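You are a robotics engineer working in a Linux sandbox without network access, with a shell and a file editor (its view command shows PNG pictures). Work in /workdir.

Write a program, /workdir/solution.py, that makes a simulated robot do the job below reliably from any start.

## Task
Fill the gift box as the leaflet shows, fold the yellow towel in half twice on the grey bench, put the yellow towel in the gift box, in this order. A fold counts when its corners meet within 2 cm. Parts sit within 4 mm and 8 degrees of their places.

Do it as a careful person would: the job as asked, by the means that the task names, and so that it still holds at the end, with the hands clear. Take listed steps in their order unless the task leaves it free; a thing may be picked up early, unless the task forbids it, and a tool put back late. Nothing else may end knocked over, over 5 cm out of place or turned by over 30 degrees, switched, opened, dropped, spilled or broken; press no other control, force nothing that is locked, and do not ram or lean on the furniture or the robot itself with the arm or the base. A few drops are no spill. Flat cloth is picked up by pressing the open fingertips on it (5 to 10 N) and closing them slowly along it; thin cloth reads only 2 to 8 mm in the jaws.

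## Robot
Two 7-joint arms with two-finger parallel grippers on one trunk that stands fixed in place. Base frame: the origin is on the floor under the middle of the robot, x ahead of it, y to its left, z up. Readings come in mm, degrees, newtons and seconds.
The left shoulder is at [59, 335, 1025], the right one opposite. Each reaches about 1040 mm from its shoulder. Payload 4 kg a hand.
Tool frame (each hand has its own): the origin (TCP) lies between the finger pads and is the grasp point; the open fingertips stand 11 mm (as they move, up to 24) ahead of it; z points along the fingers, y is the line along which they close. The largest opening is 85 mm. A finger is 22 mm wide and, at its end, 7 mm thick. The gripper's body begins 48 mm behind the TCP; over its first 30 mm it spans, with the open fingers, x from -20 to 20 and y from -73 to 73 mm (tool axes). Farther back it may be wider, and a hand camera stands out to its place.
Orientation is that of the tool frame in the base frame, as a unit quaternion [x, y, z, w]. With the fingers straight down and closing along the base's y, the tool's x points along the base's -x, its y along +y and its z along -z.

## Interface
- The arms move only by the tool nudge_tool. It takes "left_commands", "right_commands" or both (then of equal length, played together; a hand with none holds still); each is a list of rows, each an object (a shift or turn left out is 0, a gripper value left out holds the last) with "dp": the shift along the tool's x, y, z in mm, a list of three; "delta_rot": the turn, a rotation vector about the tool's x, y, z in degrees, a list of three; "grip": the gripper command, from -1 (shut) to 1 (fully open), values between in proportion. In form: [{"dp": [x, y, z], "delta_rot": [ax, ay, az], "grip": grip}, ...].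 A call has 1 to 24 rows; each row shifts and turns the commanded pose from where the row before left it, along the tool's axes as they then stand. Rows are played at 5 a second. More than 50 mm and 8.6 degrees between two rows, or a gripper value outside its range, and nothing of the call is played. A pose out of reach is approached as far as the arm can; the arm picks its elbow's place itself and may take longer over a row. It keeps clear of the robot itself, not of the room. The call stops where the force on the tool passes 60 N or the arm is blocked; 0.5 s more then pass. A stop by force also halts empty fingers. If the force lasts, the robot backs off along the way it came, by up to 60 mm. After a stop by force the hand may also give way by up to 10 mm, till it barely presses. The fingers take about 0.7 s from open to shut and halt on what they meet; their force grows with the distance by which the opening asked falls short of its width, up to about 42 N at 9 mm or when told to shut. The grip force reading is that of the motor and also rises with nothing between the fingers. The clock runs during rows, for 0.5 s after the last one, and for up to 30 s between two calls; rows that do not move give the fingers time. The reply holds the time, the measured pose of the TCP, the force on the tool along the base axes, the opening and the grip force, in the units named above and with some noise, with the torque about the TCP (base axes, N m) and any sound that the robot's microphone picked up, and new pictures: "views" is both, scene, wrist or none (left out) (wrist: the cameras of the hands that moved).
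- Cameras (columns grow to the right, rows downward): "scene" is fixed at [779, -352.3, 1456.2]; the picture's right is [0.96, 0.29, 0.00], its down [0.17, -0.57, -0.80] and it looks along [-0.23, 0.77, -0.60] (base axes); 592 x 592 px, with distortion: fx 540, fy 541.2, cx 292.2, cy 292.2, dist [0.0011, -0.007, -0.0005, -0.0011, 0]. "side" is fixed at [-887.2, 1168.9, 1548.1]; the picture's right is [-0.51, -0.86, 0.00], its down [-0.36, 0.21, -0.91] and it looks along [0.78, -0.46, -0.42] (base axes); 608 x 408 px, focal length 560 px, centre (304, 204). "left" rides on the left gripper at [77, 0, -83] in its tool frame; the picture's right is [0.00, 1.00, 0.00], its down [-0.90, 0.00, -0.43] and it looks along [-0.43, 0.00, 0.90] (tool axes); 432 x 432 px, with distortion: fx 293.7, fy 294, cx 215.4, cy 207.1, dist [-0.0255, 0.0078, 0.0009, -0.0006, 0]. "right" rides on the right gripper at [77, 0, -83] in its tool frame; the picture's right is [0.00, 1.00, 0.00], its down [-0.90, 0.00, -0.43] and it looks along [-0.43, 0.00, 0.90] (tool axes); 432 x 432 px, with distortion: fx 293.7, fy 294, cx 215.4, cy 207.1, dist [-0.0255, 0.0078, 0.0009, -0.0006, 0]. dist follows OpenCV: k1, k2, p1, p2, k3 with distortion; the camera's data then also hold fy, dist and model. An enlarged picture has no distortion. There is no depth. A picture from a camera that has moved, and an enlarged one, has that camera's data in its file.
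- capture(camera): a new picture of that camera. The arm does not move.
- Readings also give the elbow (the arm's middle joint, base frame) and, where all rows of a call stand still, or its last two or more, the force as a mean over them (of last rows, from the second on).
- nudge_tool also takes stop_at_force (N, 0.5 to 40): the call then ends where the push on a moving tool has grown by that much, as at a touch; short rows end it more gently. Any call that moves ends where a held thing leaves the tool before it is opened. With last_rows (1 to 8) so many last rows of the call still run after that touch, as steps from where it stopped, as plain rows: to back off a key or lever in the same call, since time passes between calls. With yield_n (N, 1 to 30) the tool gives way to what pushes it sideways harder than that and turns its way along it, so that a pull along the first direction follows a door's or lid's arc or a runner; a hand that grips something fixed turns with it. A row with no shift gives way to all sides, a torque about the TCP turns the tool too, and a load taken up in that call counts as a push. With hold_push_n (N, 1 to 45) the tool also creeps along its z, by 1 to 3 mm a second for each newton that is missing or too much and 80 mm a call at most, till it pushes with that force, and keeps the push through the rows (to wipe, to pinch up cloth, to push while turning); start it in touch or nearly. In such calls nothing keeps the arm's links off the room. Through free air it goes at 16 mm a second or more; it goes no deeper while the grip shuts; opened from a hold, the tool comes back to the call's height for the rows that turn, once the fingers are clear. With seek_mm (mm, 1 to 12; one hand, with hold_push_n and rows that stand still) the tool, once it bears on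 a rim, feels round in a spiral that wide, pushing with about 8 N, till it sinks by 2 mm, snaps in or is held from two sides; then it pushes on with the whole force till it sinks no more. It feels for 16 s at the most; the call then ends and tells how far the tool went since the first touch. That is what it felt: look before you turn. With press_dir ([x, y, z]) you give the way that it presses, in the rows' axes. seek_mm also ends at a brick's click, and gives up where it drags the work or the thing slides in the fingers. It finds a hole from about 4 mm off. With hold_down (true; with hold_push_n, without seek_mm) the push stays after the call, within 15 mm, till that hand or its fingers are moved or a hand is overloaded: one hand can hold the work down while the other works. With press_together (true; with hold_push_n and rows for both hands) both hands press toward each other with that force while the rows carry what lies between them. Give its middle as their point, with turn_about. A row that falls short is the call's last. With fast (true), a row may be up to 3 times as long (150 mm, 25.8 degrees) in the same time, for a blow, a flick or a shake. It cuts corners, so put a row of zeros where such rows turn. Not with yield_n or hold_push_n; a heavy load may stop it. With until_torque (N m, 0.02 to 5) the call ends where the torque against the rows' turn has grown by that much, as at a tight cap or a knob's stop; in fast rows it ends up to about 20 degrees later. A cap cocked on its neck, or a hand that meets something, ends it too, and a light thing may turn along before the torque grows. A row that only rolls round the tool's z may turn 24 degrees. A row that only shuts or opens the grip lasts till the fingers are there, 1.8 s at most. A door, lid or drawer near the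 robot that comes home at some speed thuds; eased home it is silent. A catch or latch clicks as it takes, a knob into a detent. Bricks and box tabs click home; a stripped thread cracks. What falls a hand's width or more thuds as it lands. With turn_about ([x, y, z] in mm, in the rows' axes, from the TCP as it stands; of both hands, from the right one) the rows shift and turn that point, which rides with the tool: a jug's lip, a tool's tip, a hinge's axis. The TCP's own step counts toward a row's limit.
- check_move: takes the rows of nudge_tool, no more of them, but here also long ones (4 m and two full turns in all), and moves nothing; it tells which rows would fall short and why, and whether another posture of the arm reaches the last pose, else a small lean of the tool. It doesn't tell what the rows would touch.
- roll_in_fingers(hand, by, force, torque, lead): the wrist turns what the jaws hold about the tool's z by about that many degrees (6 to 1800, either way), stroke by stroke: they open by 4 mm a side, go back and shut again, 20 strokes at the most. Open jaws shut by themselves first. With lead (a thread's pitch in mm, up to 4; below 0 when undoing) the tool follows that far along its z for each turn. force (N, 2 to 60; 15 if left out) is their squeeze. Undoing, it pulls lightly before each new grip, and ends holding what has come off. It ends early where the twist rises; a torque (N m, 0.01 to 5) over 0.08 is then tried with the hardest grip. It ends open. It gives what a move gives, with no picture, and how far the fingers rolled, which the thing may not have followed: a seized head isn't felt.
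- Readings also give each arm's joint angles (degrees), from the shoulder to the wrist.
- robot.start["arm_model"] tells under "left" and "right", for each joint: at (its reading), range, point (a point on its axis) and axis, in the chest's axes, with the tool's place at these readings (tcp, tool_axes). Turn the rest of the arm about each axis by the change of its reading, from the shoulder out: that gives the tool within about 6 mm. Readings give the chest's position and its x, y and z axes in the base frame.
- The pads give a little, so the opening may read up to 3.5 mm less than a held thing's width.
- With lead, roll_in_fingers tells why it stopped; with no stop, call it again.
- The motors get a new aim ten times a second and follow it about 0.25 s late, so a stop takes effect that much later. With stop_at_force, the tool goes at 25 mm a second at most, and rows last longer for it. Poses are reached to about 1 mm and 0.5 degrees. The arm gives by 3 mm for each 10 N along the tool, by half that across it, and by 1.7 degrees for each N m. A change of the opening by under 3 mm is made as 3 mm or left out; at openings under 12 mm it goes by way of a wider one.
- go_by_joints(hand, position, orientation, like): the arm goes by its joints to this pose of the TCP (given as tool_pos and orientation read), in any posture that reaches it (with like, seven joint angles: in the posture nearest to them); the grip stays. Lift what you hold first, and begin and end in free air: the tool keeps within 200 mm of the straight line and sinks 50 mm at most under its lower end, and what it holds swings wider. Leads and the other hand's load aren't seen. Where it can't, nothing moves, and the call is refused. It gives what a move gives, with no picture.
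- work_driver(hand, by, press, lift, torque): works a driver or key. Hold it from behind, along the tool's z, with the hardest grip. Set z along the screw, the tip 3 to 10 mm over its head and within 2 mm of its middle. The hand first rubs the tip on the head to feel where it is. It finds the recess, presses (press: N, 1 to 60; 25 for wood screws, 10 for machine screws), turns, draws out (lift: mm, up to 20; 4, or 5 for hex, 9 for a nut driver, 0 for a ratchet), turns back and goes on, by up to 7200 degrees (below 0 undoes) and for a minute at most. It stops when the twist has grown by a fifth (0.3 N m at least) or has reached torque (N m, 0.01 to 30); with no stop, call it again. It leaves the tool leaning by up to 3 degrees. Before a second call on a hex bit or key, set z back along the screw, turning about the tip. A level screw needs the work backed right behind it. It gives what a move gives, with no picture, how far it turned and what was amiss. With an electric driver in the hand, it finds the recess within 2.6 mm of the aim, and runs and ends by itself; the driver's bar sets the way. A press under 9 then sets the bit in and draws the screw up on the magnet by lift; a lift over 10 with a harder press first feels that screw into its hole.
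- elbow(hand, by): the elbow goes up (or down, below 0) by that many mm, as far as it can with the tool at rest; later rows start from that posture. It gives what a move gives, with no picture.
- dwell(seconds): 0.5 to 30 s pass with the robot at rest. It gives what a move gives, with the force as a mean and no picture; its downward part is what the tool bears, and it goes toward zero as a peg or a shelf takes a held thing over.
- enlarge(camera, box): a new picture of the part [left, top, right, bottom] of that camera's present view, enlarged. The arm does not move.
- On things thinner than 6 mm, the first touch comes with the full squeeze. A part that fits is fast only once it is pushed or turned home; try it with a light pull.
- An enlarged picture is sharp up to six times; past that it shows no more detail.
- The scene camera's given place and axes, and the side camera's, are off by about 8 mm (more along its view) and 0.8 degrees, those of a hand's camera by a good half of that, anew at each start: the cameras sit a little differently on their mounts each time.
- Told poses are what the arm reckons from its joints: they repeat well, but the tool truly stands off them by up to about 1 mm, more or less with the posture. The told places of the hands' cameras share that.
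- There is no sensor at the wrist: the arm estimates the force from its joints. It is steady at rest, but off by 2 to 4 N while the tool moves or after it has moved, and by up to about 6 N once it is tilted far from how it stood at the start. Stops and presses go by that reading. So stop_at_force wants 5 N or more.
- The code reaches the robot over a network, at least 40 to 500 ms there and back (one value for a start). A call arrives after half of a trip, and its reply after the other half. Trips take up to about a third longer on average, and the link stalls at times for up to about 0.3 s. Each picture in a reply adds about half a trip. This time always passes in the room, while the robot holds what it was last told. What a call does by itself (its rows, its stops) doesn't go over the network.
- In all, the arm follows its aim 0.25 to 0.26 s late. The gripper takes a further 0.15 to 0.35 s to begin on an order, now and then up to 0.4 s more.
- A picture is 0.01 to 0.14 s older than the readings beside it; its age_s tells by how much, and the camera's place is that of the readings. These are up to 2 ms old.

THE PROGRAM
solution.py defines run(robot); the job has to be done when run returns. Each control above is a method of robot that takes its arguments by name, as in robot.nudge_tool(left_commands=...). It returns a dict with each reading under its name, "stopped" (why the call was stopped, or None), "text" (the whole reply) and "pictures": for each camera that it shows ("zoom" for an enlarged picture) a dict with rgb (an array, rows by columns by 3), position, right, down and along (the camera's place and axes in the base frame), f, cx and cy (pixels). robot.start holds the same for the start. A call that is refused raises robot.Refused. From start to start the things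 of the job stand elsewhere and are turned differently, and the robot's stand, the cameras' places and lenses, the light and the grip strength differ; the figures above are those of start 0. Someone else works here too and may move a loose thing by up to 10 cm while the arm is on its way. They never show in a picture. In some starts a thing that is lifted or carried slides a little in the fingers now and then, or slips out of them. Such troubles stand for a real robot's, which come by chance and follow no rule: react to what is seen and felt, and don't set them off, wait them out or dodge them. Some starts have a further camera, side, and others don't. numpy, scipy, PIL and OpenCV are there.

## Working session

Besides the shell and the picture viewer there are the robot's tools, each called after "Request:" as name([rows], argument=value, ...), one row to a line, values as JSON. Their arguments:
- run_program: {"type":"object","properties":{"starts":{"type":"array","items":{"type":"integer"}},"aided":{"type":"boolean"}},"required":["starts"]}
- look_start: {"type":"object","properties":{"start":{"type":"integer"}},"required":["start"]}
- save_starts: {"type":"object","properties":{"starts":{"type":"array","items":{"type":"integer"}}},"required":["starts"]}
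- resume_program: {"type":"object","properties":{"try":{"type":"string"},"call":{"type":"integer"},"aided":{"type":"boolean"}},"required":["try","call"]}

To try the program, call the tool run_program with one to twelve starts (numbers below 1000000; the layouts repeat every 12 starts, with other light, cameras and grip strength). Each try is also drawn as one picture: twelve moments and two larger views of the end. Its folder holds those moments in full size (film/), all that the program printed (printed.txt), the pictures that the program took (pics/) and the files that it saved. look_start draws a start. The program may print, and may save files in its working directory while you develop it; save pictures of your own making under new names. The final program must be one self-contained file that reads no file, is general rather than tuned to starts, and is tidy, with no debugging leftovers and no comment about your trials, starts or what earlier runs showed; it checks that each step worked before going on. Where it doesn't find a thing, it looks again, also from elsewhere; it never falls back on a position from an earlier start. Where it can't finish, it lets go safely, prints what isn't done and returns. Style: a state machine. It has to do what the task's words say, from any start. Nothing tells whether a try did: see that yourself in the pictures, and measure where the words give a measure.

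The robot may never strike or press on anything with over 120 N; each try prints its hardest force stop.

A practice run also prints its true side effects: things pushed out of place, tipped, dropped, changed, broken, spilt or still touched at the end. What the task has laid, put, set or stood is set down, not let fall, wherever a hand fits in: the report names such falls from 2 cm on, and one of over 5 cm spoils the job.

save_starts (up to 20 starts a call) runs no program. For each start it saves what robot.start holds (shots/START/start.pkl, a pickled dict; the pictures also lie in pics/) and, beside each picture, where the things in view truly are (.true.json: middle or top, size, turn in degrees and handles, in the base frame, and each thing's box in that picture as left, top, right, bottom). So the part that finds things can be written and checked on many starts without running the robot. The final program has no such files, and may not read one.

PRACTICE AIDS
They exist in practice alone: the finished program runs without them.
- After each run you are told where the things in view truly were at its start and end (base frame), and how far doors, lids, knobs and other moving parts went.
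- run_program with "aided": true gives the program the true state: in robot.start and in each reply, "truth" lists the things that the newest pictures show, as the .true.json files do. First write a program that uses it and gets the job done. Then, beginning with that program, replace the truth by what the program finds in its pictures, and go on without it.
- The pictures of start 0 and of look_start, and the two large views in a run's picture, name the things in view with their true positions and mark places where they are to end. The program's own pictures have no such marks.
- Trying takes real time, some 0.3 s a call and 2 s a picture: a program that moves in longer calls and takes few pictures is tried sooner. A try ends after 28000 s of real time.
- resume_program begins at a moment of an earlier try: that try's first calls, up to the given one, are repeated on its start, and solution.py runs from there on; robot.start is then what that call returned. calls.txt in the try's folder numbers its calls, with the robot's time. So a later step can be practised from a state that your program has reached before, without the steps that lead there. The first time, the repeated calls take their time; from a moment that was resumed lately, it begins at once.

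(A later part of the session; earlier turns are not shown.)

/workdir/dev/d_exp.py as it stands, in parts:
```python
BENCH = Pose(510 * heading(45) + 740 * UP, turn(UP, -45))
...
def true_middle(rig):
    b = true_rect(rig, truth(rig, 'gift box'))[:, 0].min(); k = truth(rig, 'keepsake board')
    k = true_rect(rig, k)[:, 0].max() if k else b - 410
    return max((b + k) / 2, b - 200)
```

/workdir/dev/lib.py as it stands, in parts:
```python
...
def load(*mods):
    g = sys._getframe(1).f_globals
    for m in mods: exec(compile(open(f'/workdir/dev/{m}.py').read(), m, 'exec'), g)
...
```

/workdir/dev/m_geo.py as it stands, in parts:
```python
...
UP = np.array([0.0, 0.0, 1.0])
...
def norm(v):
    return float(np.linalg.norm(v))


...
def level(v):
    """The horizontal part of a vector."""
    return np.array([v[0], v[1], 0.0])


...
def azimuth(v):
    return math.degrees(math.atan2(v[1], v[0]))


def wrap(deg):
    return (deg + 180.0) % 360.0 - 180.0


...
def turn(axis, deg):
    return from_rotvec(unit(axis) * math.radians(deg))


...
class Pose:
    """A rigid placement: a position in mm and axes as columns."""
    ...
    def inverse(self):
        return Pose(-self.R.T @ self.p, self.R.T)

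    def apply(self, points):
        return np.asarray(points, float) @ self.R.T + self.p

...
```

```bash
cd /workdir; cat old/dev_ctx3/d_cl.py old/dev_ctx3/e13.py old/dev_ctx3/e14.py old/dev_ctx3/e15.py; cat dev/mk dev/lg dev/cl dev/fake.py dev/t_f.py dev/t_ne.py dev/lib.py
```

```text
TOP = 740.
def tips_z(w): return 24 - 13 * (w / 85) ** 2.6
def baz(d): return azimuth(d) + 45
class Cloth:
    def __init__(s, rig):
        s.rig, s.L, s.R = rig, rig.left, rig.right
        if 'scene' not in rig.lenses: rig.look('scene')
        s.u0 = UV(np.array(truth(rig, 'gift box')['centre']))[0] - 345
        s.standby = Pose(s.W(110, 390, 950), aimed(110, 5))
    def W(s, u, v, z): return B(s.u0 + u, v, z)
    def tool(s, arm, touch, az, pitch=90, span=704):
        """pose whose lowest fingertip edge is at `touch`"""
        for pitch in np.arange(pitch, 4, -2.):
            Rm = aimed(az, pitch); P = Pose(touch - Rm @ [-min(11, (90 - pitch) * 1.1), 0, 24], Rm)
            if norm(P.backed(arm.kin.hand).p - arm.kin.shoulder) < span: return P
        raise Trouble(f'far {UV(touch)}')
    def touch(s, arm):
        P = arm.aim; return P.apply([-min(11, P.R[2, 0] * 63), 0, 24])
    def pinch(s, goals, w=54, push=7, high=20, n=7):
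        """goals: arm -> (tip, bisector, bench azimuth of the tool, depth)"""
        rig = s.rig; poses = {a: s.tool(a, at_height(c + b * d, TOP), az, span=712) for a, (c, b, az, d) in goals.items()}
        rig.move({a: [P.shifted(UP * 70), P.shifted(UP * high)] for a, P in poses.items()}, opening=w)
        for a, P in poses.items(): rig.move({a: [P.backed(tips_z(w) - 24).shifted(-UP * 3)]}, speed=25, stop_at_force=5)
        z0 = [a.pose.p[2] for a in goals]; rows = {}
        ws = list(np.linspace(w, 12, n)[1:]) + [0]
        for a, (c, b, az, d) in goals.items():
            y = np.clip(poses[a].R[:, 1] @ b * 1.41, -1, 1) * 0.85; r = []; last = w
            for x in ws: r.append({'grip': grip_command(x), 'dp': [0, y * (last - max(x, 6)) / 2, 0.01]}); last = x
            rows[a.name + '_commands'] = r + [{}, {}, {}]; a.opening = 0
        rig.call('nudge_tool', **rows, hold_push_n=push)
        C = corners(rig)
        for a, z in zip(goals, z0):
            a.aim = a.pose
            note('PINCH', a.name, 'w', a.width, UV(s.touch(a)), 'z0', z, 'F', a.force, 'corner', UV(min(C - s.touch(a), key=norm)))
        return all(a.width > 1.2 for a in goals)
    def both(s, way, **kw):
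        r = s.rig.move({s.L: [w[0] for w in way], s.R: [w[1] for w in way]}, **kw)
        if r: note('STOP', r)
    def show(s, tag):
        note(tag, UV(corners(s.rig)).round(), 'w', s.L.width, s.R.width, 'at', UV(s.touch(s.L)).round(), UV(s.touch(s.R)).round())
    def tab(s, arm, touch, az, side, pitch=90, span=710, lean=0):
        """closing axis in the vertical plane of bench azimuth az; side=+1: camera to the left; lean>0: wrist to the right"""
        for pitch in np.arange(pitch, 4, -1.):
            Rm = aimed(az, pitch, -90 * side) @ turn([0, 1, 0], lean * side); P = Pose(touch - Rm[:, 2] * 24 + Rm[:, 0] * side * np.clip(lean, -11, 11), Rm)
            if norm(P.backed(arm.kin.hand).p - arm.kin.shoulder) < span: return P
        raise Trouble(f'far {UV(touch)}')
    def across(s, goals, inner=38, outer=12, push=7, n=7, follow=0.):
        """goals: arm -> (edge point, inward, side, pitch, lean)"""
        rig = s.rig; w = inner + outer
        poses = {a: s.tab(a, at_height(p + d * (inner - outer) / 2, TOP), baz(d), side, pitch, 718, lean) for a, (p, d, side, pitch, lean) in goals.items()}
        for a, P in poses.items(): note('LEAN', a.name, angle_between(P.R[:, 2], -UP), 'tilt', 90 - angle_between(P.R[:, 1], UP))
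        rig.move({a: [P.shifted(UP * 50), P.shifted(UP * 18)] for a, P in poses.items()}, opening=w)
        for a, P in poses.items(): rig.move({a: [P.backed(tips_z(w) - 24).shifted(-UP * 3)]}, speed=25, stop_at_force=5)
        z0 = [a.pose.p[2] for a in goals]; rows = {}
        ws = list(np.linspace(w, 12, n)[1:]) + [0]
        for a, (p, d, side, pitch, lean) in goals.items():
            r = []; last = w
            for x in ws: r.append({'grip': grip_command(x), 'dp': (poses[a].R.T @ d * (follow + 0.001) * (last - max(x, 6)) / 2).tolist()}); last = x
            rows[a.name + '_commands'] = r + [{}, {}, {}]; a.opening = 0
        rig.call('nudge_tool', **rows, hold_push_n=push)
        C = corners(rig)
        for a, z in zip(goals, z0):
            a.aim = a.pose
            note('PINCH', a.name, 'w', a.width, UV(s.touch(a)), 'z0', z, 'F', a.force, 'corners', UV(np.array(sorted(C - s.touch(a), key=norm)[:2])).round())
        return all(a.width > 1.2 for a in goals)
def survey(s, tag):
    rig, L, R = s.rig, s.L, s.R
    s.both([(L.aim.shifted(UP * 80), R.aim.shifted(UP * 80 * (R.aim.p[2] < 900))), (Pose(s.W(0, 590, 1040), aimed(90, 72)), s.standby)], opening=85)
    s.show(tag); ring = outline(rig.look('left'), TOP + 5); U = UV(ring)
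    quad = [ring[np.argmax(U[:, 0] * a + U[:, 1] * b)] for a, b in ((-1, -1), (1, -1), (1, 1), (-1, 1))]
    note('QUAD', UV(np.array(quad))[:, :2].round()); return quad
def fold1(s):
    rig, L, R = s.rig, s.L, s.R
    C = corners(rig); i = sorted(np.argsort(UV(C)[:, 1])[:2], key=lambda k: UV(C[k])[0]); a, b = C[i]
    j = [{0: 1, 1: 0, 2: 3, 3: 2}[k] for k in i]
    e = unit(level(b - a)); n = np.cross(UP, e)
    rig.move({L: [s.tab(L, at_height(a + n * 13, 850), baz(n), -1)], R: [s.tab(R, at_height(b + n * 13, 850), baz(n), 1, 80)]})
    if not s.across({L: (a + e * 14, n, -1, 88, 0), R: (b - e * 14, n, 1, 88, 0)}): raise Trouble('miss')
    h = norm(level(s.touch(R) - s.touch(L))) / 2
    def pair(v, z, pl=90, pr=80): return s.tab(L, s.W(-h - 20, v, TOP + z), 90, -1, pl), s.tab(R, s.W(h - 20, v, TOP + z), 90, 1, pr)
    s.both([pair(560, 50), pair(560, 200, 90, 60), pair(520, 400, 75, 55), pair(450, 400, 75, 65)], speed=200)
    s.show('HANG')
    s.both([pair(450, 270, 80, 75), pair(600, 235, 70, 55), pair(752, 225, 60, 30), pair(780, 150, 60, 25)], speed=150)
    s.show('DRAGGED')
    C = corners(rig); fa, fb = C[j]; e = unit(level(fb - fa)); n = np.cross(UP, e); mid = (fa + fb) / 2
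    def near(dv, z, pl, pr): return s.tab(L, at_height(mid - e * h + n * dv, TOP + z), baz(n), -1, pl), s.tab(R, at_height(mid + e * h + n * dv, TOP + z), baz(n), 1, pr)
    s.both([near(185, 160, 60, 35), near(150, 145, 60, 45)], speed=120); s.show('APEX'); rig.look('left')
    s.both([near(105, 105, 75, 55), near(65, 60, 85, 65)], speed=120); s.show('LATE'); rig.look('right')
    s.both([near(38, 24, 90, 70)], speed=100); s.show('PLACED')
    rig.move({a: [a.aim.shifted(-n * 8 + UP * 3), a.aim.shifted(-n * 20 + UP * 12)] for a in (L, R)}, opening=50, speed=40); s.show('OPEN')
def fold2(s, quad):
    rig, L, R = s.rig, s.L, s.R
    nl, nr, fr, fl = quad
    e = unit(level(nr - nl + fr - fl)); n = np.cross(UP, e); T = ((nr - nl) @ e) / 2
    pl = nr + unit(fr - nr) * 75
    rig.move({L: [s.tab(L, at_height(pl, 880), baz(-e), -1)]})
    if not s.across({L: (pl, -e, -1, 83, 0)}, follow=1.): raise Trouble('miss')
    def go(*way): rig.move({L: [s.tab(L, at_height(pl - e * d, TOP + z), baz(-e), -1, p) for d, z, p in way]}, speed=100)
    go((45, 25, 85), (80, 70, 90), (T, T - 38 - 3, 90)); s.show('APEX'); rig.look_at('scene', s.W(0, 650, 800), 200)
    go((T + 45, 75, 100), (2 * T - 45, 42, 110)); s.show('PLACED'); rig.look_at('scene', s.W(0, 650, 800), 200)
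    rig.move({L: [L.aim.shifted(-e * 10 + UP * 8), L.aim.shifted(-e * 25 + UP * 25)]}, opening=55, speed=40); s.show('OPEN')
def carry(s, quad):
    rig, L, R = s.rig, s.L, s.R
    nl, nr, fr, fl = quad
    n = unit(level(fl - nl)); e = np.cross(n, UP); pl = nl + n * 75
    rig.move({L: [s.tab(L, at_height(pl, 880), baz(e), 1, 78)]})
    if not s.across({L: (pl, e, 1, 78, 0)}, inner=48, outer=12, follow=1.): raise Trouble('miss')
    rig.move({L: [L.aim.shifted(UP * 60 + e * 20), L.aim.shifted(UP * 170 + e * 50)]}, speed=100); s.show('LIFTED'); rig.look_at('scene', s.W(0, 650, 830), 200)
    def go(*way): rig.move({L: [s.tab(L, at_height(pl + e * d, TOP + z), baz(e), 1, p) for d, z, p in way]}, speed=100)
    go((135, 110, 90), (100, 80, 90), (60, 45, 85), (45, 25, 80)); s.show('DOWN'); rig.look_at('scene', s.W(0, 650, 830), 200)
    rig.move({L: [L.aim.shifted(-e * 10 + UP * 8), L.aim.shifted(-e * 22 + UP * 20)]}, opening=60, speed=40); s.show('OPEN')
def run(robot):
    s = Cloth(Rig(robot)); fold1(s); fold2(s, survey(s, 'ONE')); q = survey(s, 'TWO'); s.rig.look_at('scene', s.W(0, 650, 760), 180)
    carry(s, q); survey(s, 'THREE'); s.rig.look_at('scene', s.W(0, 650, 760), 180)
def survey(s, tag):
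    rig, L, R = s.rig, s.L, s.R
    s.both([(L.aim.shifted(UP * 80), R.aim.shifted(UP * 80 * (R.aim.p[2] < 900))), (Pose(s.W(0, 590, 1040), aimed(90, 72)), s.standby)], opening=85)
    s.show(tag); rig.look('left'); rig.look_at('scene', s.W(0, 650, 760), 180)
QUAD = [B(-104, 527, 745), B(174, 529, 745), B(172, 737, 745), B(-106, 735, 745)]
def single(s, quad):
    rig, L, R = s.rig, s.L, s.R
    nl, nr, fr, fl = quad
    e = unit(level(nr - nl + fr - fl)); n = np.cross(UP, e); T = ((nr - nl) @ e) / 2
    pl = nr + unit(fr - nr) * 108
    rig.move({L: [s.tab(L, at_height(pl, 880), baz(-e), -1)]})
    if not s.across({L: (pl, -e, -1, 81, 0)}, inner=30, outer=10, follow=1.): raise Trouble('miss')
    def go(*way): rig.move({L: [s.tab(L, at_height(pl - e * d, TOP + z), baz(-e), -1, p) for d, z, p in way]}, speed=100)
    go((40, 25, 85), (75, 75, 100), (T, T - 30, 125)); s.show('APEX'); rig.look_at('scene', s.W(0, 650, 800), 200)
    go((T + 50, 85, 140), (2 * T - 45, 45, 145)); s.show('PLACED'); rig.look_at('scene', s.W(0, 650, 800), 200)
    rig.move({L: [L.aim.shifted(-e * 10 + UP * 10), L.aim.shifted(-e * 35 + UP * 30)]}, opening=40, speed=40); s.show('OPEN')
def double(s, quad, flipped):
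    rig, L, R = s.rig, s.L, s.R
    nl, nr, fr, fl = quad
    e = unit(level(nr - nl + fr - fl)); n = np.cross(UP, e); T = ((nr - nl) @ e) / 2
    pl, pr = fr - n * 24, nr + n * 14
    rig.move({L: [s.tab(L, at_height(pl, 880), baz(-e), -1)], R: [s.tab(R, at_height(pr, 860), baz(-e), -1, 83, 730, -25)]})
    if not s.across({L: (pl, -e, -1, 83, 0), R: (pr, -e, -1, 83, -20)}, follow=1.): raise Trouble('miss')
    def pair(d, z, p, lean, q=None): return s.tab(L, at_height(pl - e * d, TOP + z), baz(-e), -1, p), s.tab(R, at_height(pr - e * d, TOP + z), baz(-e), -1, q or p, 735, lean)
    if flipped:
        s.both([pair(45, 25, 85, -25), pair(80, 70, 90, -30), pair(T, T - 38, 90, -35, 85)], speed=100); s.show('APEX'); rig.look_at('scene', s.W(0, 650, 800), 200)
        s.both([pair(T + 45, 75, 90, -35, 80), pair(2 * T - 52, 42, 90, -35, 75)], speed=100); s.show('PLACED'); rig.look_at('scene', s.W(0, 650, 800), 200)
        rig.move({a: [a.aim.shifted(-e * 15 + UP * 3), a.aim.shifted(-e * 45 + UP * 5)] for a in (L, R)}, opening=55, speed=40); s.show('OPEN')
    else:
        s.both([pair(45, 25, 85, -25), pair(100, 140, 90, -35), pair(60, 275, 90, -40), pair(-10, 275, 90, -40)], speed=100); s.show('HANG'); rig.look_at('scene', s.W(60, 650, 860), 220)
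        s.both([pair(0, 245, 90, -40), pair(60, 200, 85, -40), pair(170, 125, 80, -35), pair(185, 95, 80, -35)], speed=100); s.show('DRAGGED'); rig.look_at('scene', s.W(0, 650, 800), 200)
        C = corners(rig); d0 = (nr - C[np.argsort(C[:, 2])[:2]].mean(0)) @ e
        s.both([pair(d0 + 120, 100, 85, -35), pair(d0 + 70, 65, 85, -30), pair(d0 + 38, 32, 85, -25)], speed=100); s.show('PLACED'); rig.look_at('scene', s.W(0, 650, 800), 200)
        rig.move({a: [a.aim.shifted(e * 8 + UP * 3), a.aim.shifted(e * 20 + UP * 12)] for a in (L, R)}, opening=50, speed=40); s.show('OPEN')
def run(robot):
    s = Cloth(Rig(robot)); VARIANT; survey(s, 'TWO')
def survey(s, tag):
    rig, L, R = s.rig, s.L, s.R
    s.both([(L.aim.shifted(UP * 80), R.aim.shifted(UP * 80 * (R.aim.p[2] < 900))), (Pose(s.W(0, 590, 1040), aimed(90, 72)), s.standby)], opening=85)
    s.show(tag); rig.look('left'); rig.look_at('scene', s.W(0, 650, 760), 180)
def carry(s, along, inner, tilt, push):
    rig, L, R = s.rig, s.L, s.R
    nl, fl = B(-107, 526, 745), B(-109, 734, 745)
    n = unit(level(fl - nl)); e = np.cross(n, UP); pl = nl + n * along
    box = [t for t in rig.readings['truth'] if t['name'] == 'gift box' and 'top' in t][0]
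    mid, x = np.array(box['top']), heading(box['yaw'])
    rig.move({L: [s.tab(L, at_height(pl, 880), baz(e), 1, 90 - tilt)]})
    if not s.across({L: (pl, e, 1, 90 - tilt, 0)}, inner=inner, outer=12, follow=1., push=push): raise Trouble('miss')
    rig.look_at('scene', pl, 120)
    rig.move({L: [s.tab(L, at_height(pl + e * d, TOP + z), baz(e), 1, p) for d, z, p in ((inner + 10, 50, 85), (inner + 50, 190, 90))]}, speed=100); s.show('LIFTED'); rig.look_at('scene', at_height(pl + e * 70, 860), 160)
    d = -x; side = turn(UP, azimuth(d) - azimuth(e)) @ n
    edge = mid - d * 68 + side * (along - 104)
    def go(*way):
        r = rig.move({L: [s.tab(L, at_height(edge + d * k, 744 + z), baz(d), 1, p, 715, lean) for k, z, p, lean in way]}, speed=100)
        if r: note('STOP', r)
    go((140, 190, 90, 0)); go((140, 105, 90, 0), (115, 85, 90, 0), (80, 60, 88, 0), (inner + 4, 32, 85, 0)); s.show('DOWN'); rig.look_at('scene', mid, 180)
    rig.move({L: [L.aim.shifted(-d * 8 + UP * 4), L.aim.shifted(-d * 18 + UP * 14)]}, opening=58, speed=40); s.show('OPEN')
    rig.move({L: [L.aim.shifted(UP * 120)]}); s.show('UP'); rig.look_at('scene', mid, 180)
def run(robot):
    s = Cloth(Rig(robot)); VARIANT
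#!/bin/sh
cd /workdir/dev; cat m_geo.py m_kin.py m_rig.py d_exp.py "$@" d_rec.py > ../solution.py; python3 -m py_compile ../solution.py; date
#!/bin/bash
r=$1; shift; cd /workdir
for d in $(ls -d runs/${r}_*); do echo == $d; grep -v '  \. \|^  File\|^    \|^$\|^Traceback' $d/log.txt | grep "${1:-.}" | sed 's/\.0\b//g; s/, /,/g' | cut -c1-${2:-170}; done
#!/usr/bin/env python3
"""cl RUNDIR from to : compact call list in the bench frame"""
import sys; sys.path.insert(0,'/workdir/dev')
from lib import *
load('m_geo','d_exp')
log=pickle.load(open(glob.glob(f'/workdir/runs/{sys.argv[1]}')[0]+'/log.pkl','rb'))
for i,(n,k,r) in enumerate(log):
    if not int(sys.argv[2])<=i<=int(sys.argv[3]): continue
    o=f"{i} {r.get('clock',0):.1f} {n[:5]} "
    for h in('left','right'):
        if h+'_commands' in k or k.get('hand')==h:
            R=BENCH.R.T@Rotation.from_quat(r[h+'_orientation']).as_matrix()
            o+=f"{h[0].upper()}{BENCH.local(r[h+'_tool_pos']).round().astype(int).tolist()} ln{angle_between(R[:,2],-UP):.0f} w{r[h+'_width']} J{[round(a) for a in r[h+'_joint angles']]} ".replace(', ',',')
            if len(sys.argv)>4: o+=f"F{(BENCH.R.T@r[h+'_force']).round().astype(int).tolist()} "
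    b=[t for t in r.get('truth',[]) if t['name']=='gift box' and 'centre' in t]
    print(o,(r.get('stopped') or '')[:90],b and BENCH.local(b[0]['centre']).round().astype(int)[:2].tolist() or '')
"""kinematic stand-in for the robot: checks that the arms can follow the rows"""
from lib import *
load('m_geo','m_kin','m_rig','d_exp','m_out','m_cloth')
def note(*a): pass
class Fake:
    class Refused(Exception): pass
    def __init__(s,n):
        s.start=pickle.load(open(f'/workdir/shots/{n}/start.pkl','rb')); s.r={k:v for k,v in s.start.items()}
        s.r['truth']=json.load(open(f'/workdir/shots/{n}/pics/000_scene.true.json'))['things']; s.start['truth']=s.r['truth']
        s.K={h:Kinematics(s.start['arm_model'][h],Pose(s.start['chest position'])) for h in('left','right')}
        s.P={h:Pose(s.r[h+'_tool_pos'],Rotation.from_quat(s.r[h+'_orientation']).as_matrix()) for h in s.K}; s.t=0; s.tag=''
    def put(s,h,P,q):
        s.P[h]=P; s.r[h+'_tool_pos']=P.p; s.r[h+'_orientation']=Rotation.from_matrix(P.R).as_quat(); s.r[h+'_joint angles']=q; s.r[h+'_width']=5
    def gap(s):
        A,Bb=[np.vstack([k[0],k[1].backed(60).p]) for k in (s.K[h].skeleton(s.r[h+'_joint angles']) for h in('left','right'))]
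        f=lambda X:np.vstack([np.linspace(X[i],X[i+1],12) for i in range(3)])
        return np.linalg.norm(f(A)[:,None]-f(Bb)[None],axis=2).min()
    def nudge_tool(s,left_commands=None,right_commands=None,**kw):
        runs={}
        for h,rows in(('left',left_commands),('right',right_commands)):
            if not rows: continue
            ps=[s.P[h]]
            for r in rows: ps.append(ps[-1]*Pose(r.get('dp',[0,0,0]),from_rotvec(np.radians(r.get('delta_rot',[0,0,0])))))
            f=s.K[h].follow(ps,np.array(s.r[h+'_joint angles']),True)
            if f is None: print('  FAIL',s.tag,h,BENCH.local(ps[-1].p).round(),[int(s.K[h].follow([p]) is not None) for p in ps],np.round(s.r[h+'_joint angles'])); f=(0,[s.K[h].follow([ps[-1]])[1][0]]*len(ps))
            runs[h]=(ps,f[1]); 
        g=1e9;sl=1e9
        for i in range(len(ps)):
            for h,(p,q) in runs.items(): s.put(h,p[i],q[i]); sl=min(sl,s.K[h].slack(q[i]))
            g=min(g,s.gap())
        s.t+=len(ps)*.2+.6
        if g<125 or sl<10: print('  tight',s.tag,'gap',round(g),'slack',round(sl),{h:(BENCH.local(s.P[h].p).round().tolist(),np.round(s.r[h+'_joint angles']).tolist()) for h in runs})
        return dict(s.r,stopped=None)
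    def go_by_joints(s,hand,position,orientation,like):
        print('  swing',s.tag,hand,BENCH.local(position).round(),np.round(like)); s.t+=4
        s.put(hand,Pose(position,Rotation.from_quat(orientation).as_matrix()),np.array(like)); return dict(s.r,stopped=None)
from fake import *
import fake
class T: 
    def __init__(s,p,a): s.p=np.array(p,float); s.inward=heading(a); s.flaw=0; s.angle=90
for n in (4,0,1,10):
    f=Fake(n); rig=Rig(f,BENCH); s=Cloth(rig,true_middle(rig)); print(n,s.middle)
    rig.look=lambda c:None; rig.look_at=lambda *a:None; fake.outline=lambda *a:None; s.tell=lambda f:0
    s.hanging_length=lambda:260
    f.tag='stand'; s.stand_by(); s.survey(); f.tag='heap'; s.take_heap(np.array([s.spot(60,200,0)])); f.tag='lift'; s.lift_and_trail(); s.pile_up(); s.survey()
    f.tag='right'; s.take_with_right(T(s.spot(0,130,0),80)); f.tag='side'; s.trail_sideways()
    s.free_tips=lambda r:[T(s.spot(-20,110,0),10)]; f.tag='end'; w=s.take_free_end()
    f.tag='spread'; s.spread(w); s.free_tips=lambda r:[T(s.spot(60,100,0),100)]; f.tag='D'; t,d=s.next_corner(); s.pinch(s.pinch_left(t,140,150,-15)); f.tag='flat'; s.lay_flat(); s.stand_by(); s.survey(); print(f.t)
    f.tag='two'; s.pinch({**s.pinch_left(T(s.spot(-90,40,0),45),60,100),**s.pinch_right(T(s.spot(90,40,0),135))}); s.lay_flat()
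    s.pinch(s.pinch_right(T(s.spot(90,40,0),135))); s.set_down()
from lib import *
load('m_geo','m_kin','m_rig','d_exp','m_out')
from mont import mont
os.chdir('/workdir'); out=[]
for d in sorted(glob.glob(f'runs/{sys.argv[1]}*')):
    log=pickle.load(open(d+'/log.pkl','rb')); caps=[r for n,k,r in log if n=='capture' and k['camera']=='left']
    fs=[f for f in sorted(glob.glob(d+'/pics/*_left.png')) if '/000_' not in f]; row=[]
    for f,r in zip(fs,caps):
        v=View(pic(f),'left',BENCH.inverse(),np.zeros(6)); im=v.rgb.copy()
        try:
            ring=outline(v,4); a,b=near_end(ring)
            for t,c in((a,(255,0,0)),(b,(0,0,255))):
                if t: cv2.line(im,tuple(v.project(t.p).astype(int)),tuple(v.project(t.p+t.inward*20).astype(int)),c,2)
            if a: cv2.putText(im,f'{norm(a.p-b.p):.0f} {a.flaw:.1f} {b.flaw:.1f}',(130,290),0,.7,(255,255,255),2)
        except Trouble: pass
        for t in r.get('truth',[]):
            if t['name']=='yellow towel':
                for i,c in enumerate(v.project(BENCH.local(t['own_corners']))): cv2.putText(im,str(i),tuple((c+[-4,4]).astype(int)),0,.45,(0,0,0),1)
        im=im[:300,66:366]; cv2.putText(im,d[-7:]+' '+f[-12:-9],(2,12),0,.45,(255,255,255),1); row.append(im)
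    n=int(sys.argv[2]); row=row[int(sys.argv[3]) if len(sys.argv)>3 else 0:][:n]; out.append(np.hstack(row+[np.zeros((300,300,3),np.uint8)]*(n-len(row))))
im=np.vstack(out); k=min(1,1600/im.shape[1]); cv2.imwrite('v/a.png',cv2.resize(im,None,fx=k,fy=k,interpolation=cv2.INTER_AREA)[...,::-1])
import pickle, glob, json, sys, os
def load(*mods):
    g = sys._getframe(1).f_globals
    for m in mods: exec(compile(open(f'/workdir/dev/{m}.py').read(), m, 'exec'), g)
def pic(path):
    import cv2, numpy as np
    d = json.load(open(path[:-4] + '.json')); d['rgb'] = cv2.imread(path)[..., ::-1].copy(); return d
```

```bash
cd /workdir; cat dev/mont.py dev/pk; ls runs | tail -30; cd dev; python3 t_ne.py 025 6 0
```

```text
import sys, cv2, numpy as np, glob, os
def mont(files, out, cols=3, size=430, label=True):
    ims=[]
    for f in files:
        im=cv2.imread(f) if isinstance(f,str) else f
        k=size/max(im.shape[:2]); im=cv2.resize(im,None,fx=k,fy=k,interpolation=cv2.INTER_AREA if k<1 else cv2.INTER_CUBIC)
        c=np.zeros((size,size,3),np.uint8); c[:im.shape[0],:im.shape[1]]=im[:size,:size]
        if label and isinstance(f,str):
            p=f.split('/'); t=(p[1] if len(p)>2 else '')+' '+os.path.basename(f)[:-4]
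            cv2.putText(c,t,(3,14),0,0.45,(0,0,0),3); cv2.putText(c,t,(3,14),0,0.45,(255,255,255),1)
        ims.append(c)
    while len(ims)%cols: ims.append(np.zeros_like(ims[0]))
    cv2.imwrite(out,np.vstack([np.hstack(ims[i:i+cols]) for i in range(0,len(ims),cols)]))
if __name__=='__main__':
    mont(sys.argv[3:],'/workdir/v/a.png',int(sys.argv[1]),int(sys.argv[2]))
#!/usr/bin/env python3
"""pk COLS SIZE RUN sel... : sel = cam:index list, e.g. left:-2 zoom:0 ; one row per start"""
import sys,glob
sys.path.insert(0,'/workdir/dev'); from mont import mont
import numpy as np,os
os.chdir('/workdir'); fs=[]
for d in sorted(glob.glob(f'runs/{sys.argv[3]}*')):
    for s in sys.argv[4:]:
        c,i=s.split(':'); l=[f for f in sorted(glob.glob(f'{d}/pics/*_{c}.png')) if '/000_' not in f]
        try: fs.append(l[int(i)])
        except IndexError: fs.append(np.zeros((10,10,3),np.uint8))
mont(fs,'v/a.png',int(sys.argv[1]),int(sys.argv[2]))
011_start0
011_start1
011_start2
011_start3
011_start4
011_start5
012_start10
013_start10
014_start10
015_start10
016_start10
017_start10
018_start10
019_start10
020_start10
021_start10
022_start10
023_start10
024_start0
024_start1
024_start10
024_start11
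024_start3
024_start5
025_start0
025_start1
025_start10
025_start11
025_start3
025_start5
```

View /workdir/v/a.png

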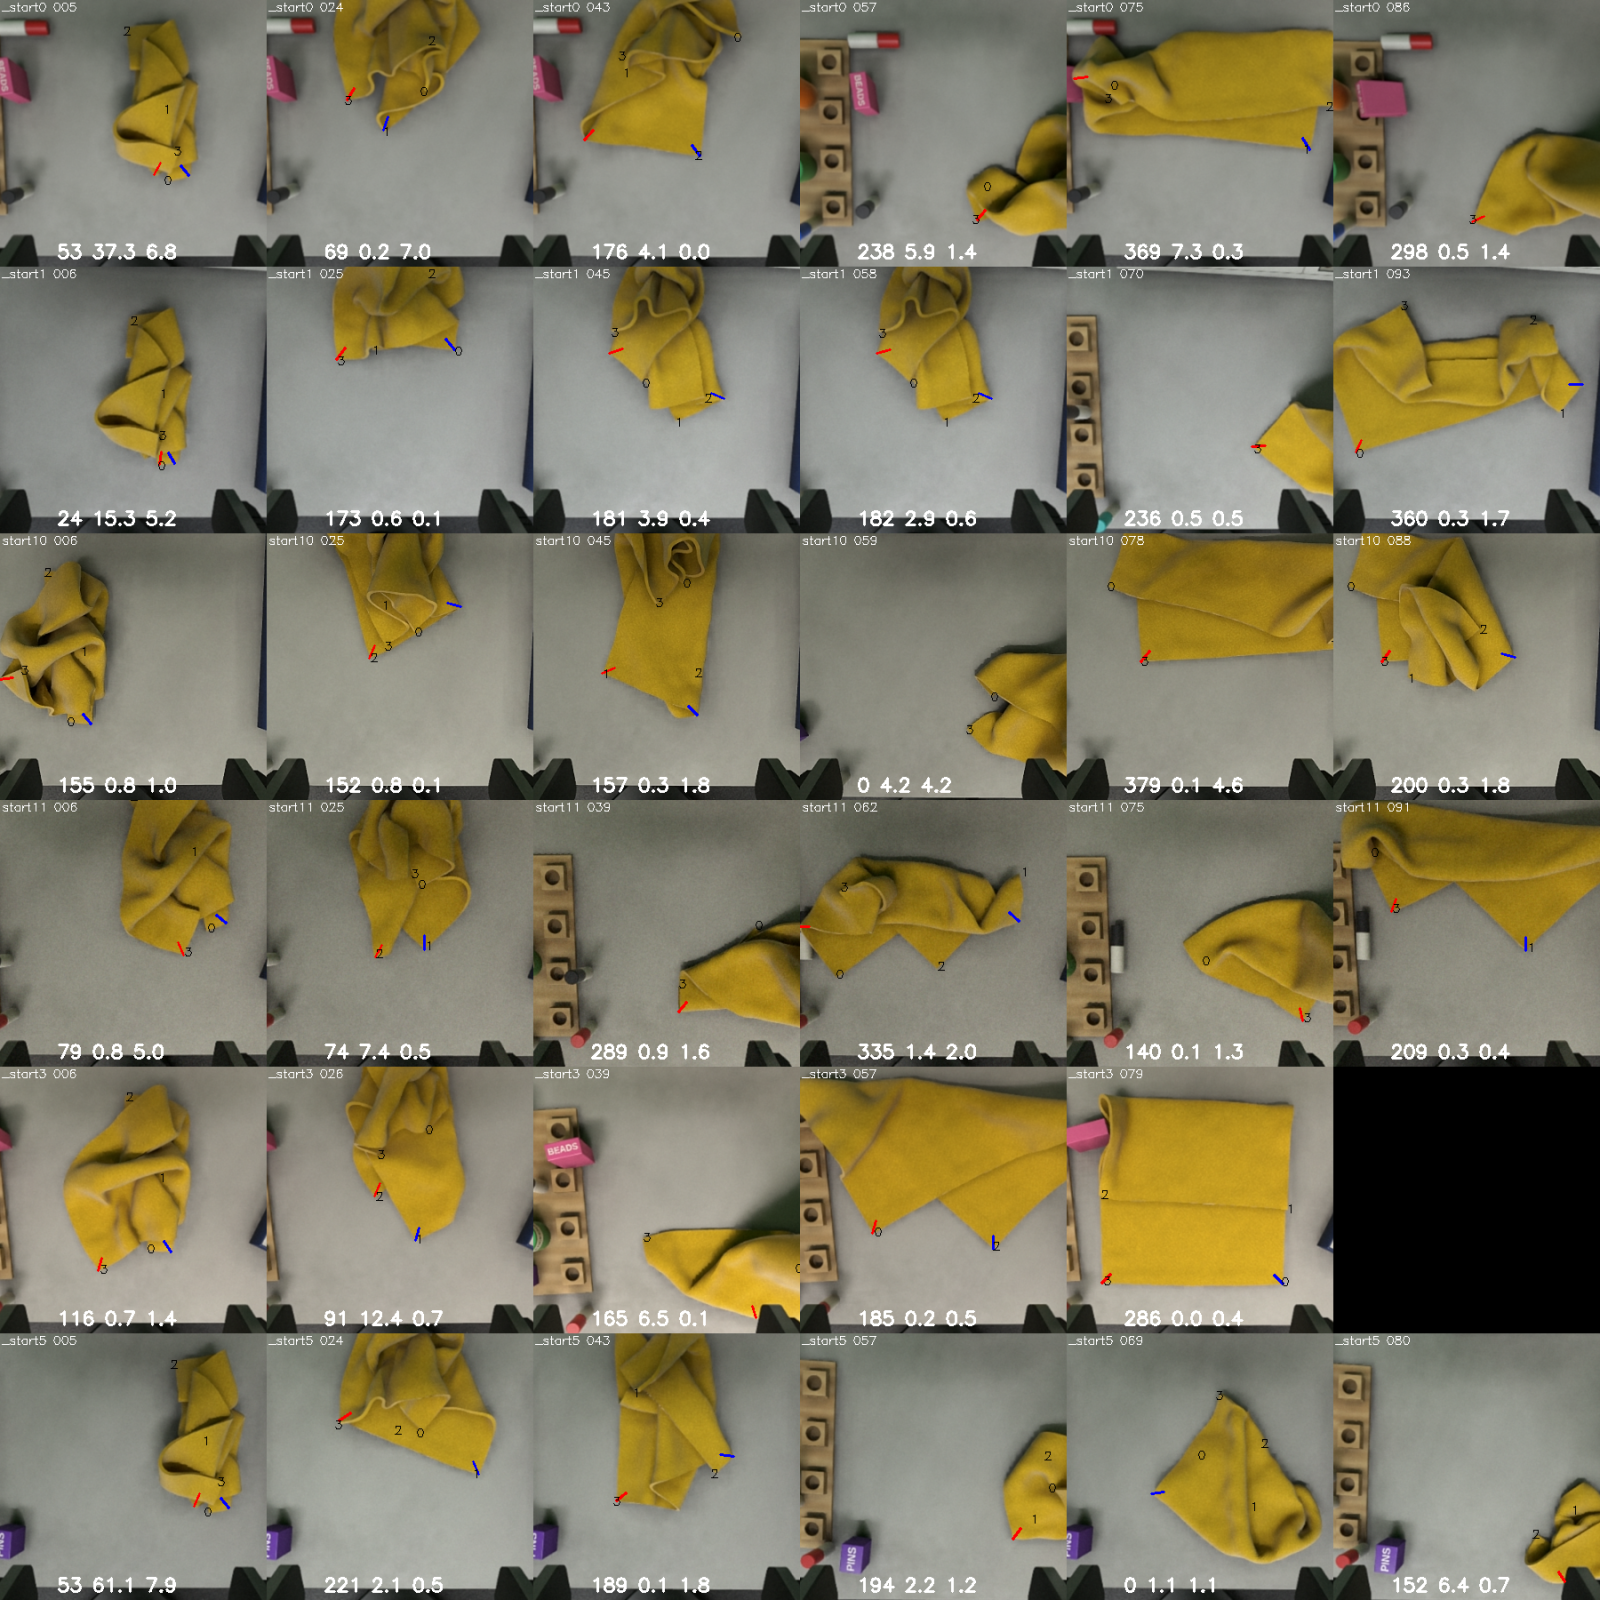

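```bash
cd /workdir/dev; cat > t_lay.py <<'E'
from lib import *
load('m_geo','d_exp')
for n in range(12):
    T={}
    for f in glob.glob(f'/workdir/shots/{n}/pics/*.true.json'):
        for t in json.load(open(f))['things']:
            T.setdefault(t['name'],{}).update(t) if 'centre' in t or t['name'] not in T else None
    def rect(t):
        P=BENCH.inverse()*Pose(t['centre'],turn(UP,t['yaw'])); return P,P.apply([[a*t['size'][0]/2,b*t['size'][1]/2,0] for a,b in((-1,-1),(1,-1),(1,1),(-1,1))])
    P,c=rect(T['gift box']); K,k=rect(T['keepsake board'])
    edge=lambda c:np.vstack([np.linspace(c[i],c[(i+1)%4],60) for i in range(4)])
    e=edge(c); kk=edge(k)
    lx=lambda y0,y1:e[(e[:,1]>y0)&(e[:,1]<y1),0].min(initial=999)
    S=np.array([-191,-234,0]); ends=[norm(level(P.apply([49,y,0])-S)) for y in(-105,105)]
    ax=wrap(azimuth(P.R[:,1]*(1 if ends[0]<ends[1] else -1))-azimuth(P.apply([49,0,0])-S))
    print(n,'box',P.p[:2].round(),'yaw %.0f'%azimuth(P.R[:,0]),'left(0-90) %.0f (0-260) %.0f all %.0f'%(lx(-50,90),lx(-50,260),e[:,0].min()),'board %.0f y %.0f-%.0f'%(kk[:,0].max(),kk[:,1].min(),kk[:,1].max()),'ends',np.round(sorted(ends)),'axis off %.0f'%ax)
print({k:v for k,v in T['gift box'].items()}); print([t for t in T])
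E
python3 t_lay.py
```

```text
0 box [340. 194.] yaw 78 left(0-90) 178 (0-260) 178 all 178 board -204 y 60-330 ends [663. 788.] axis off -53
1 box [424. 173.] yaw -1 left(0-90) 277 (0-260) 277 all 277 board -140 y 45-315 ends [728. 840.] axis off 58Traceback (most recent call last):
  File "/workdir/dev/t_lay.py", line 10, in <module>
    P,c=rect(T['gift box']); K,k=rect(T['keepsake board'])
                                      ~^^^^^^^^^^^^^^^^^^
KeyError: 'keepsake board'
```

```bash
cd /workdir/dev; sed -i "s/K,k=rect(T\['keepsake board'\])/K,k=rect(T.get('keepsake board',T['gift box']))/" t_lay.py; python3 t_lay.py; ls ../shots/2/pics ../shots/3/pics
```

```text
0 box [340. 194.] yaw 78 left(0-90) 178 (0-260) 178 all 178 board -204 y 60-330 ends [663. 788.] axis off -53
1 box [424. 173.] yaw -1 left(0-90) 277 (0-260) 277 all 277 board -140 y 45-315 ends [728. 840.] axis off 58
2 box [334. 183.] yaw 174 left(0-90) 175 (0-260) 175 all 175 board 492 y 34-332 ends [563. 717.] axis off 42
3 box [379. 196.] yaw 66 left(0-90) 264 (0-260) 197 all 197 board -166 y 56-332 ends [715. 810.] axis off -63
4 box [269. 196.] yaw 108 left(0-90) 163 (0-260) 107 all 96 board -240 y 45-315 ends [563. 746.] axis off -29
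5 box [377. 208.] yaw -171 left(0-90) 249 (0-260) 222 all 213 board -197 y 74-353 ends [630. 736.] axis off 59
6 box [405. 201.] yaw 20 left(0-90) 292 (0-260) 231 all 223 board -190 y 45-315 ends [764. 819.] axis off 75
7 box [425. 198.] yaw 66 left(0-90) 314 (0-260) 243 all 243 board -163 y 49-328 ends [749. 851.] axis off -61
8 box [348. 204.] yaw -1 left(0-90) 201 (0-260) 201 all 201 board -297 y 45-315 ends [674. 801.] axis off 52
9 box [378. 203.] yaw 151 left(0-90) 306 (0-260) 186 all 186 board -148 y 76-346 ends [602. 800.] axis off 20
10 box [402. 231.] yaw 90 left(0-90) 267 (0-260) 267 all 267 board -240 y 57-331 ends [709. 867.] axis off -41
11 box [395. 196.] yaw -19 left(0-90) 293 (0-260) 214 all 214 board -190 y 45-315 ends [676. 842.] axis off 38
{'name': 'gift box', 'centre': [779.0, 220.0, 758.0], 'size': [290.0, 270.0, 36.0], 'yaw': -64.0, 'tilt': 0, 'foot_top_z': [740.0, 776.0], 'box': [-11, 346, 113, 434]}
['gift box', 'orange souvenir cup', 'green sticker roll', 'purple pin box', 'pink bead box', 'red face paint stick', 'blue face paint stick', 'black face paint stick', 'teal face paint stick', 'yellow towel', 'grey bench', 'keepsake board']
../shots/2/pics:
000_left.json
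000_left.png
000_left.true.json
000_right.json
000_right.png
000_right.true.json
000_scene.json
000_scene.png
000_scene.true.json
000_side.json
000_side.png
000_side.true.json

../shots/3/pics:
000_left.json
000_left.png
000_left.true.json
000_right.json
000_right.png
000_right.true.json
000_scene.json
000_scene.png
000_scene.true.json
000_side.json
000_side.png
000_side.true.json
```

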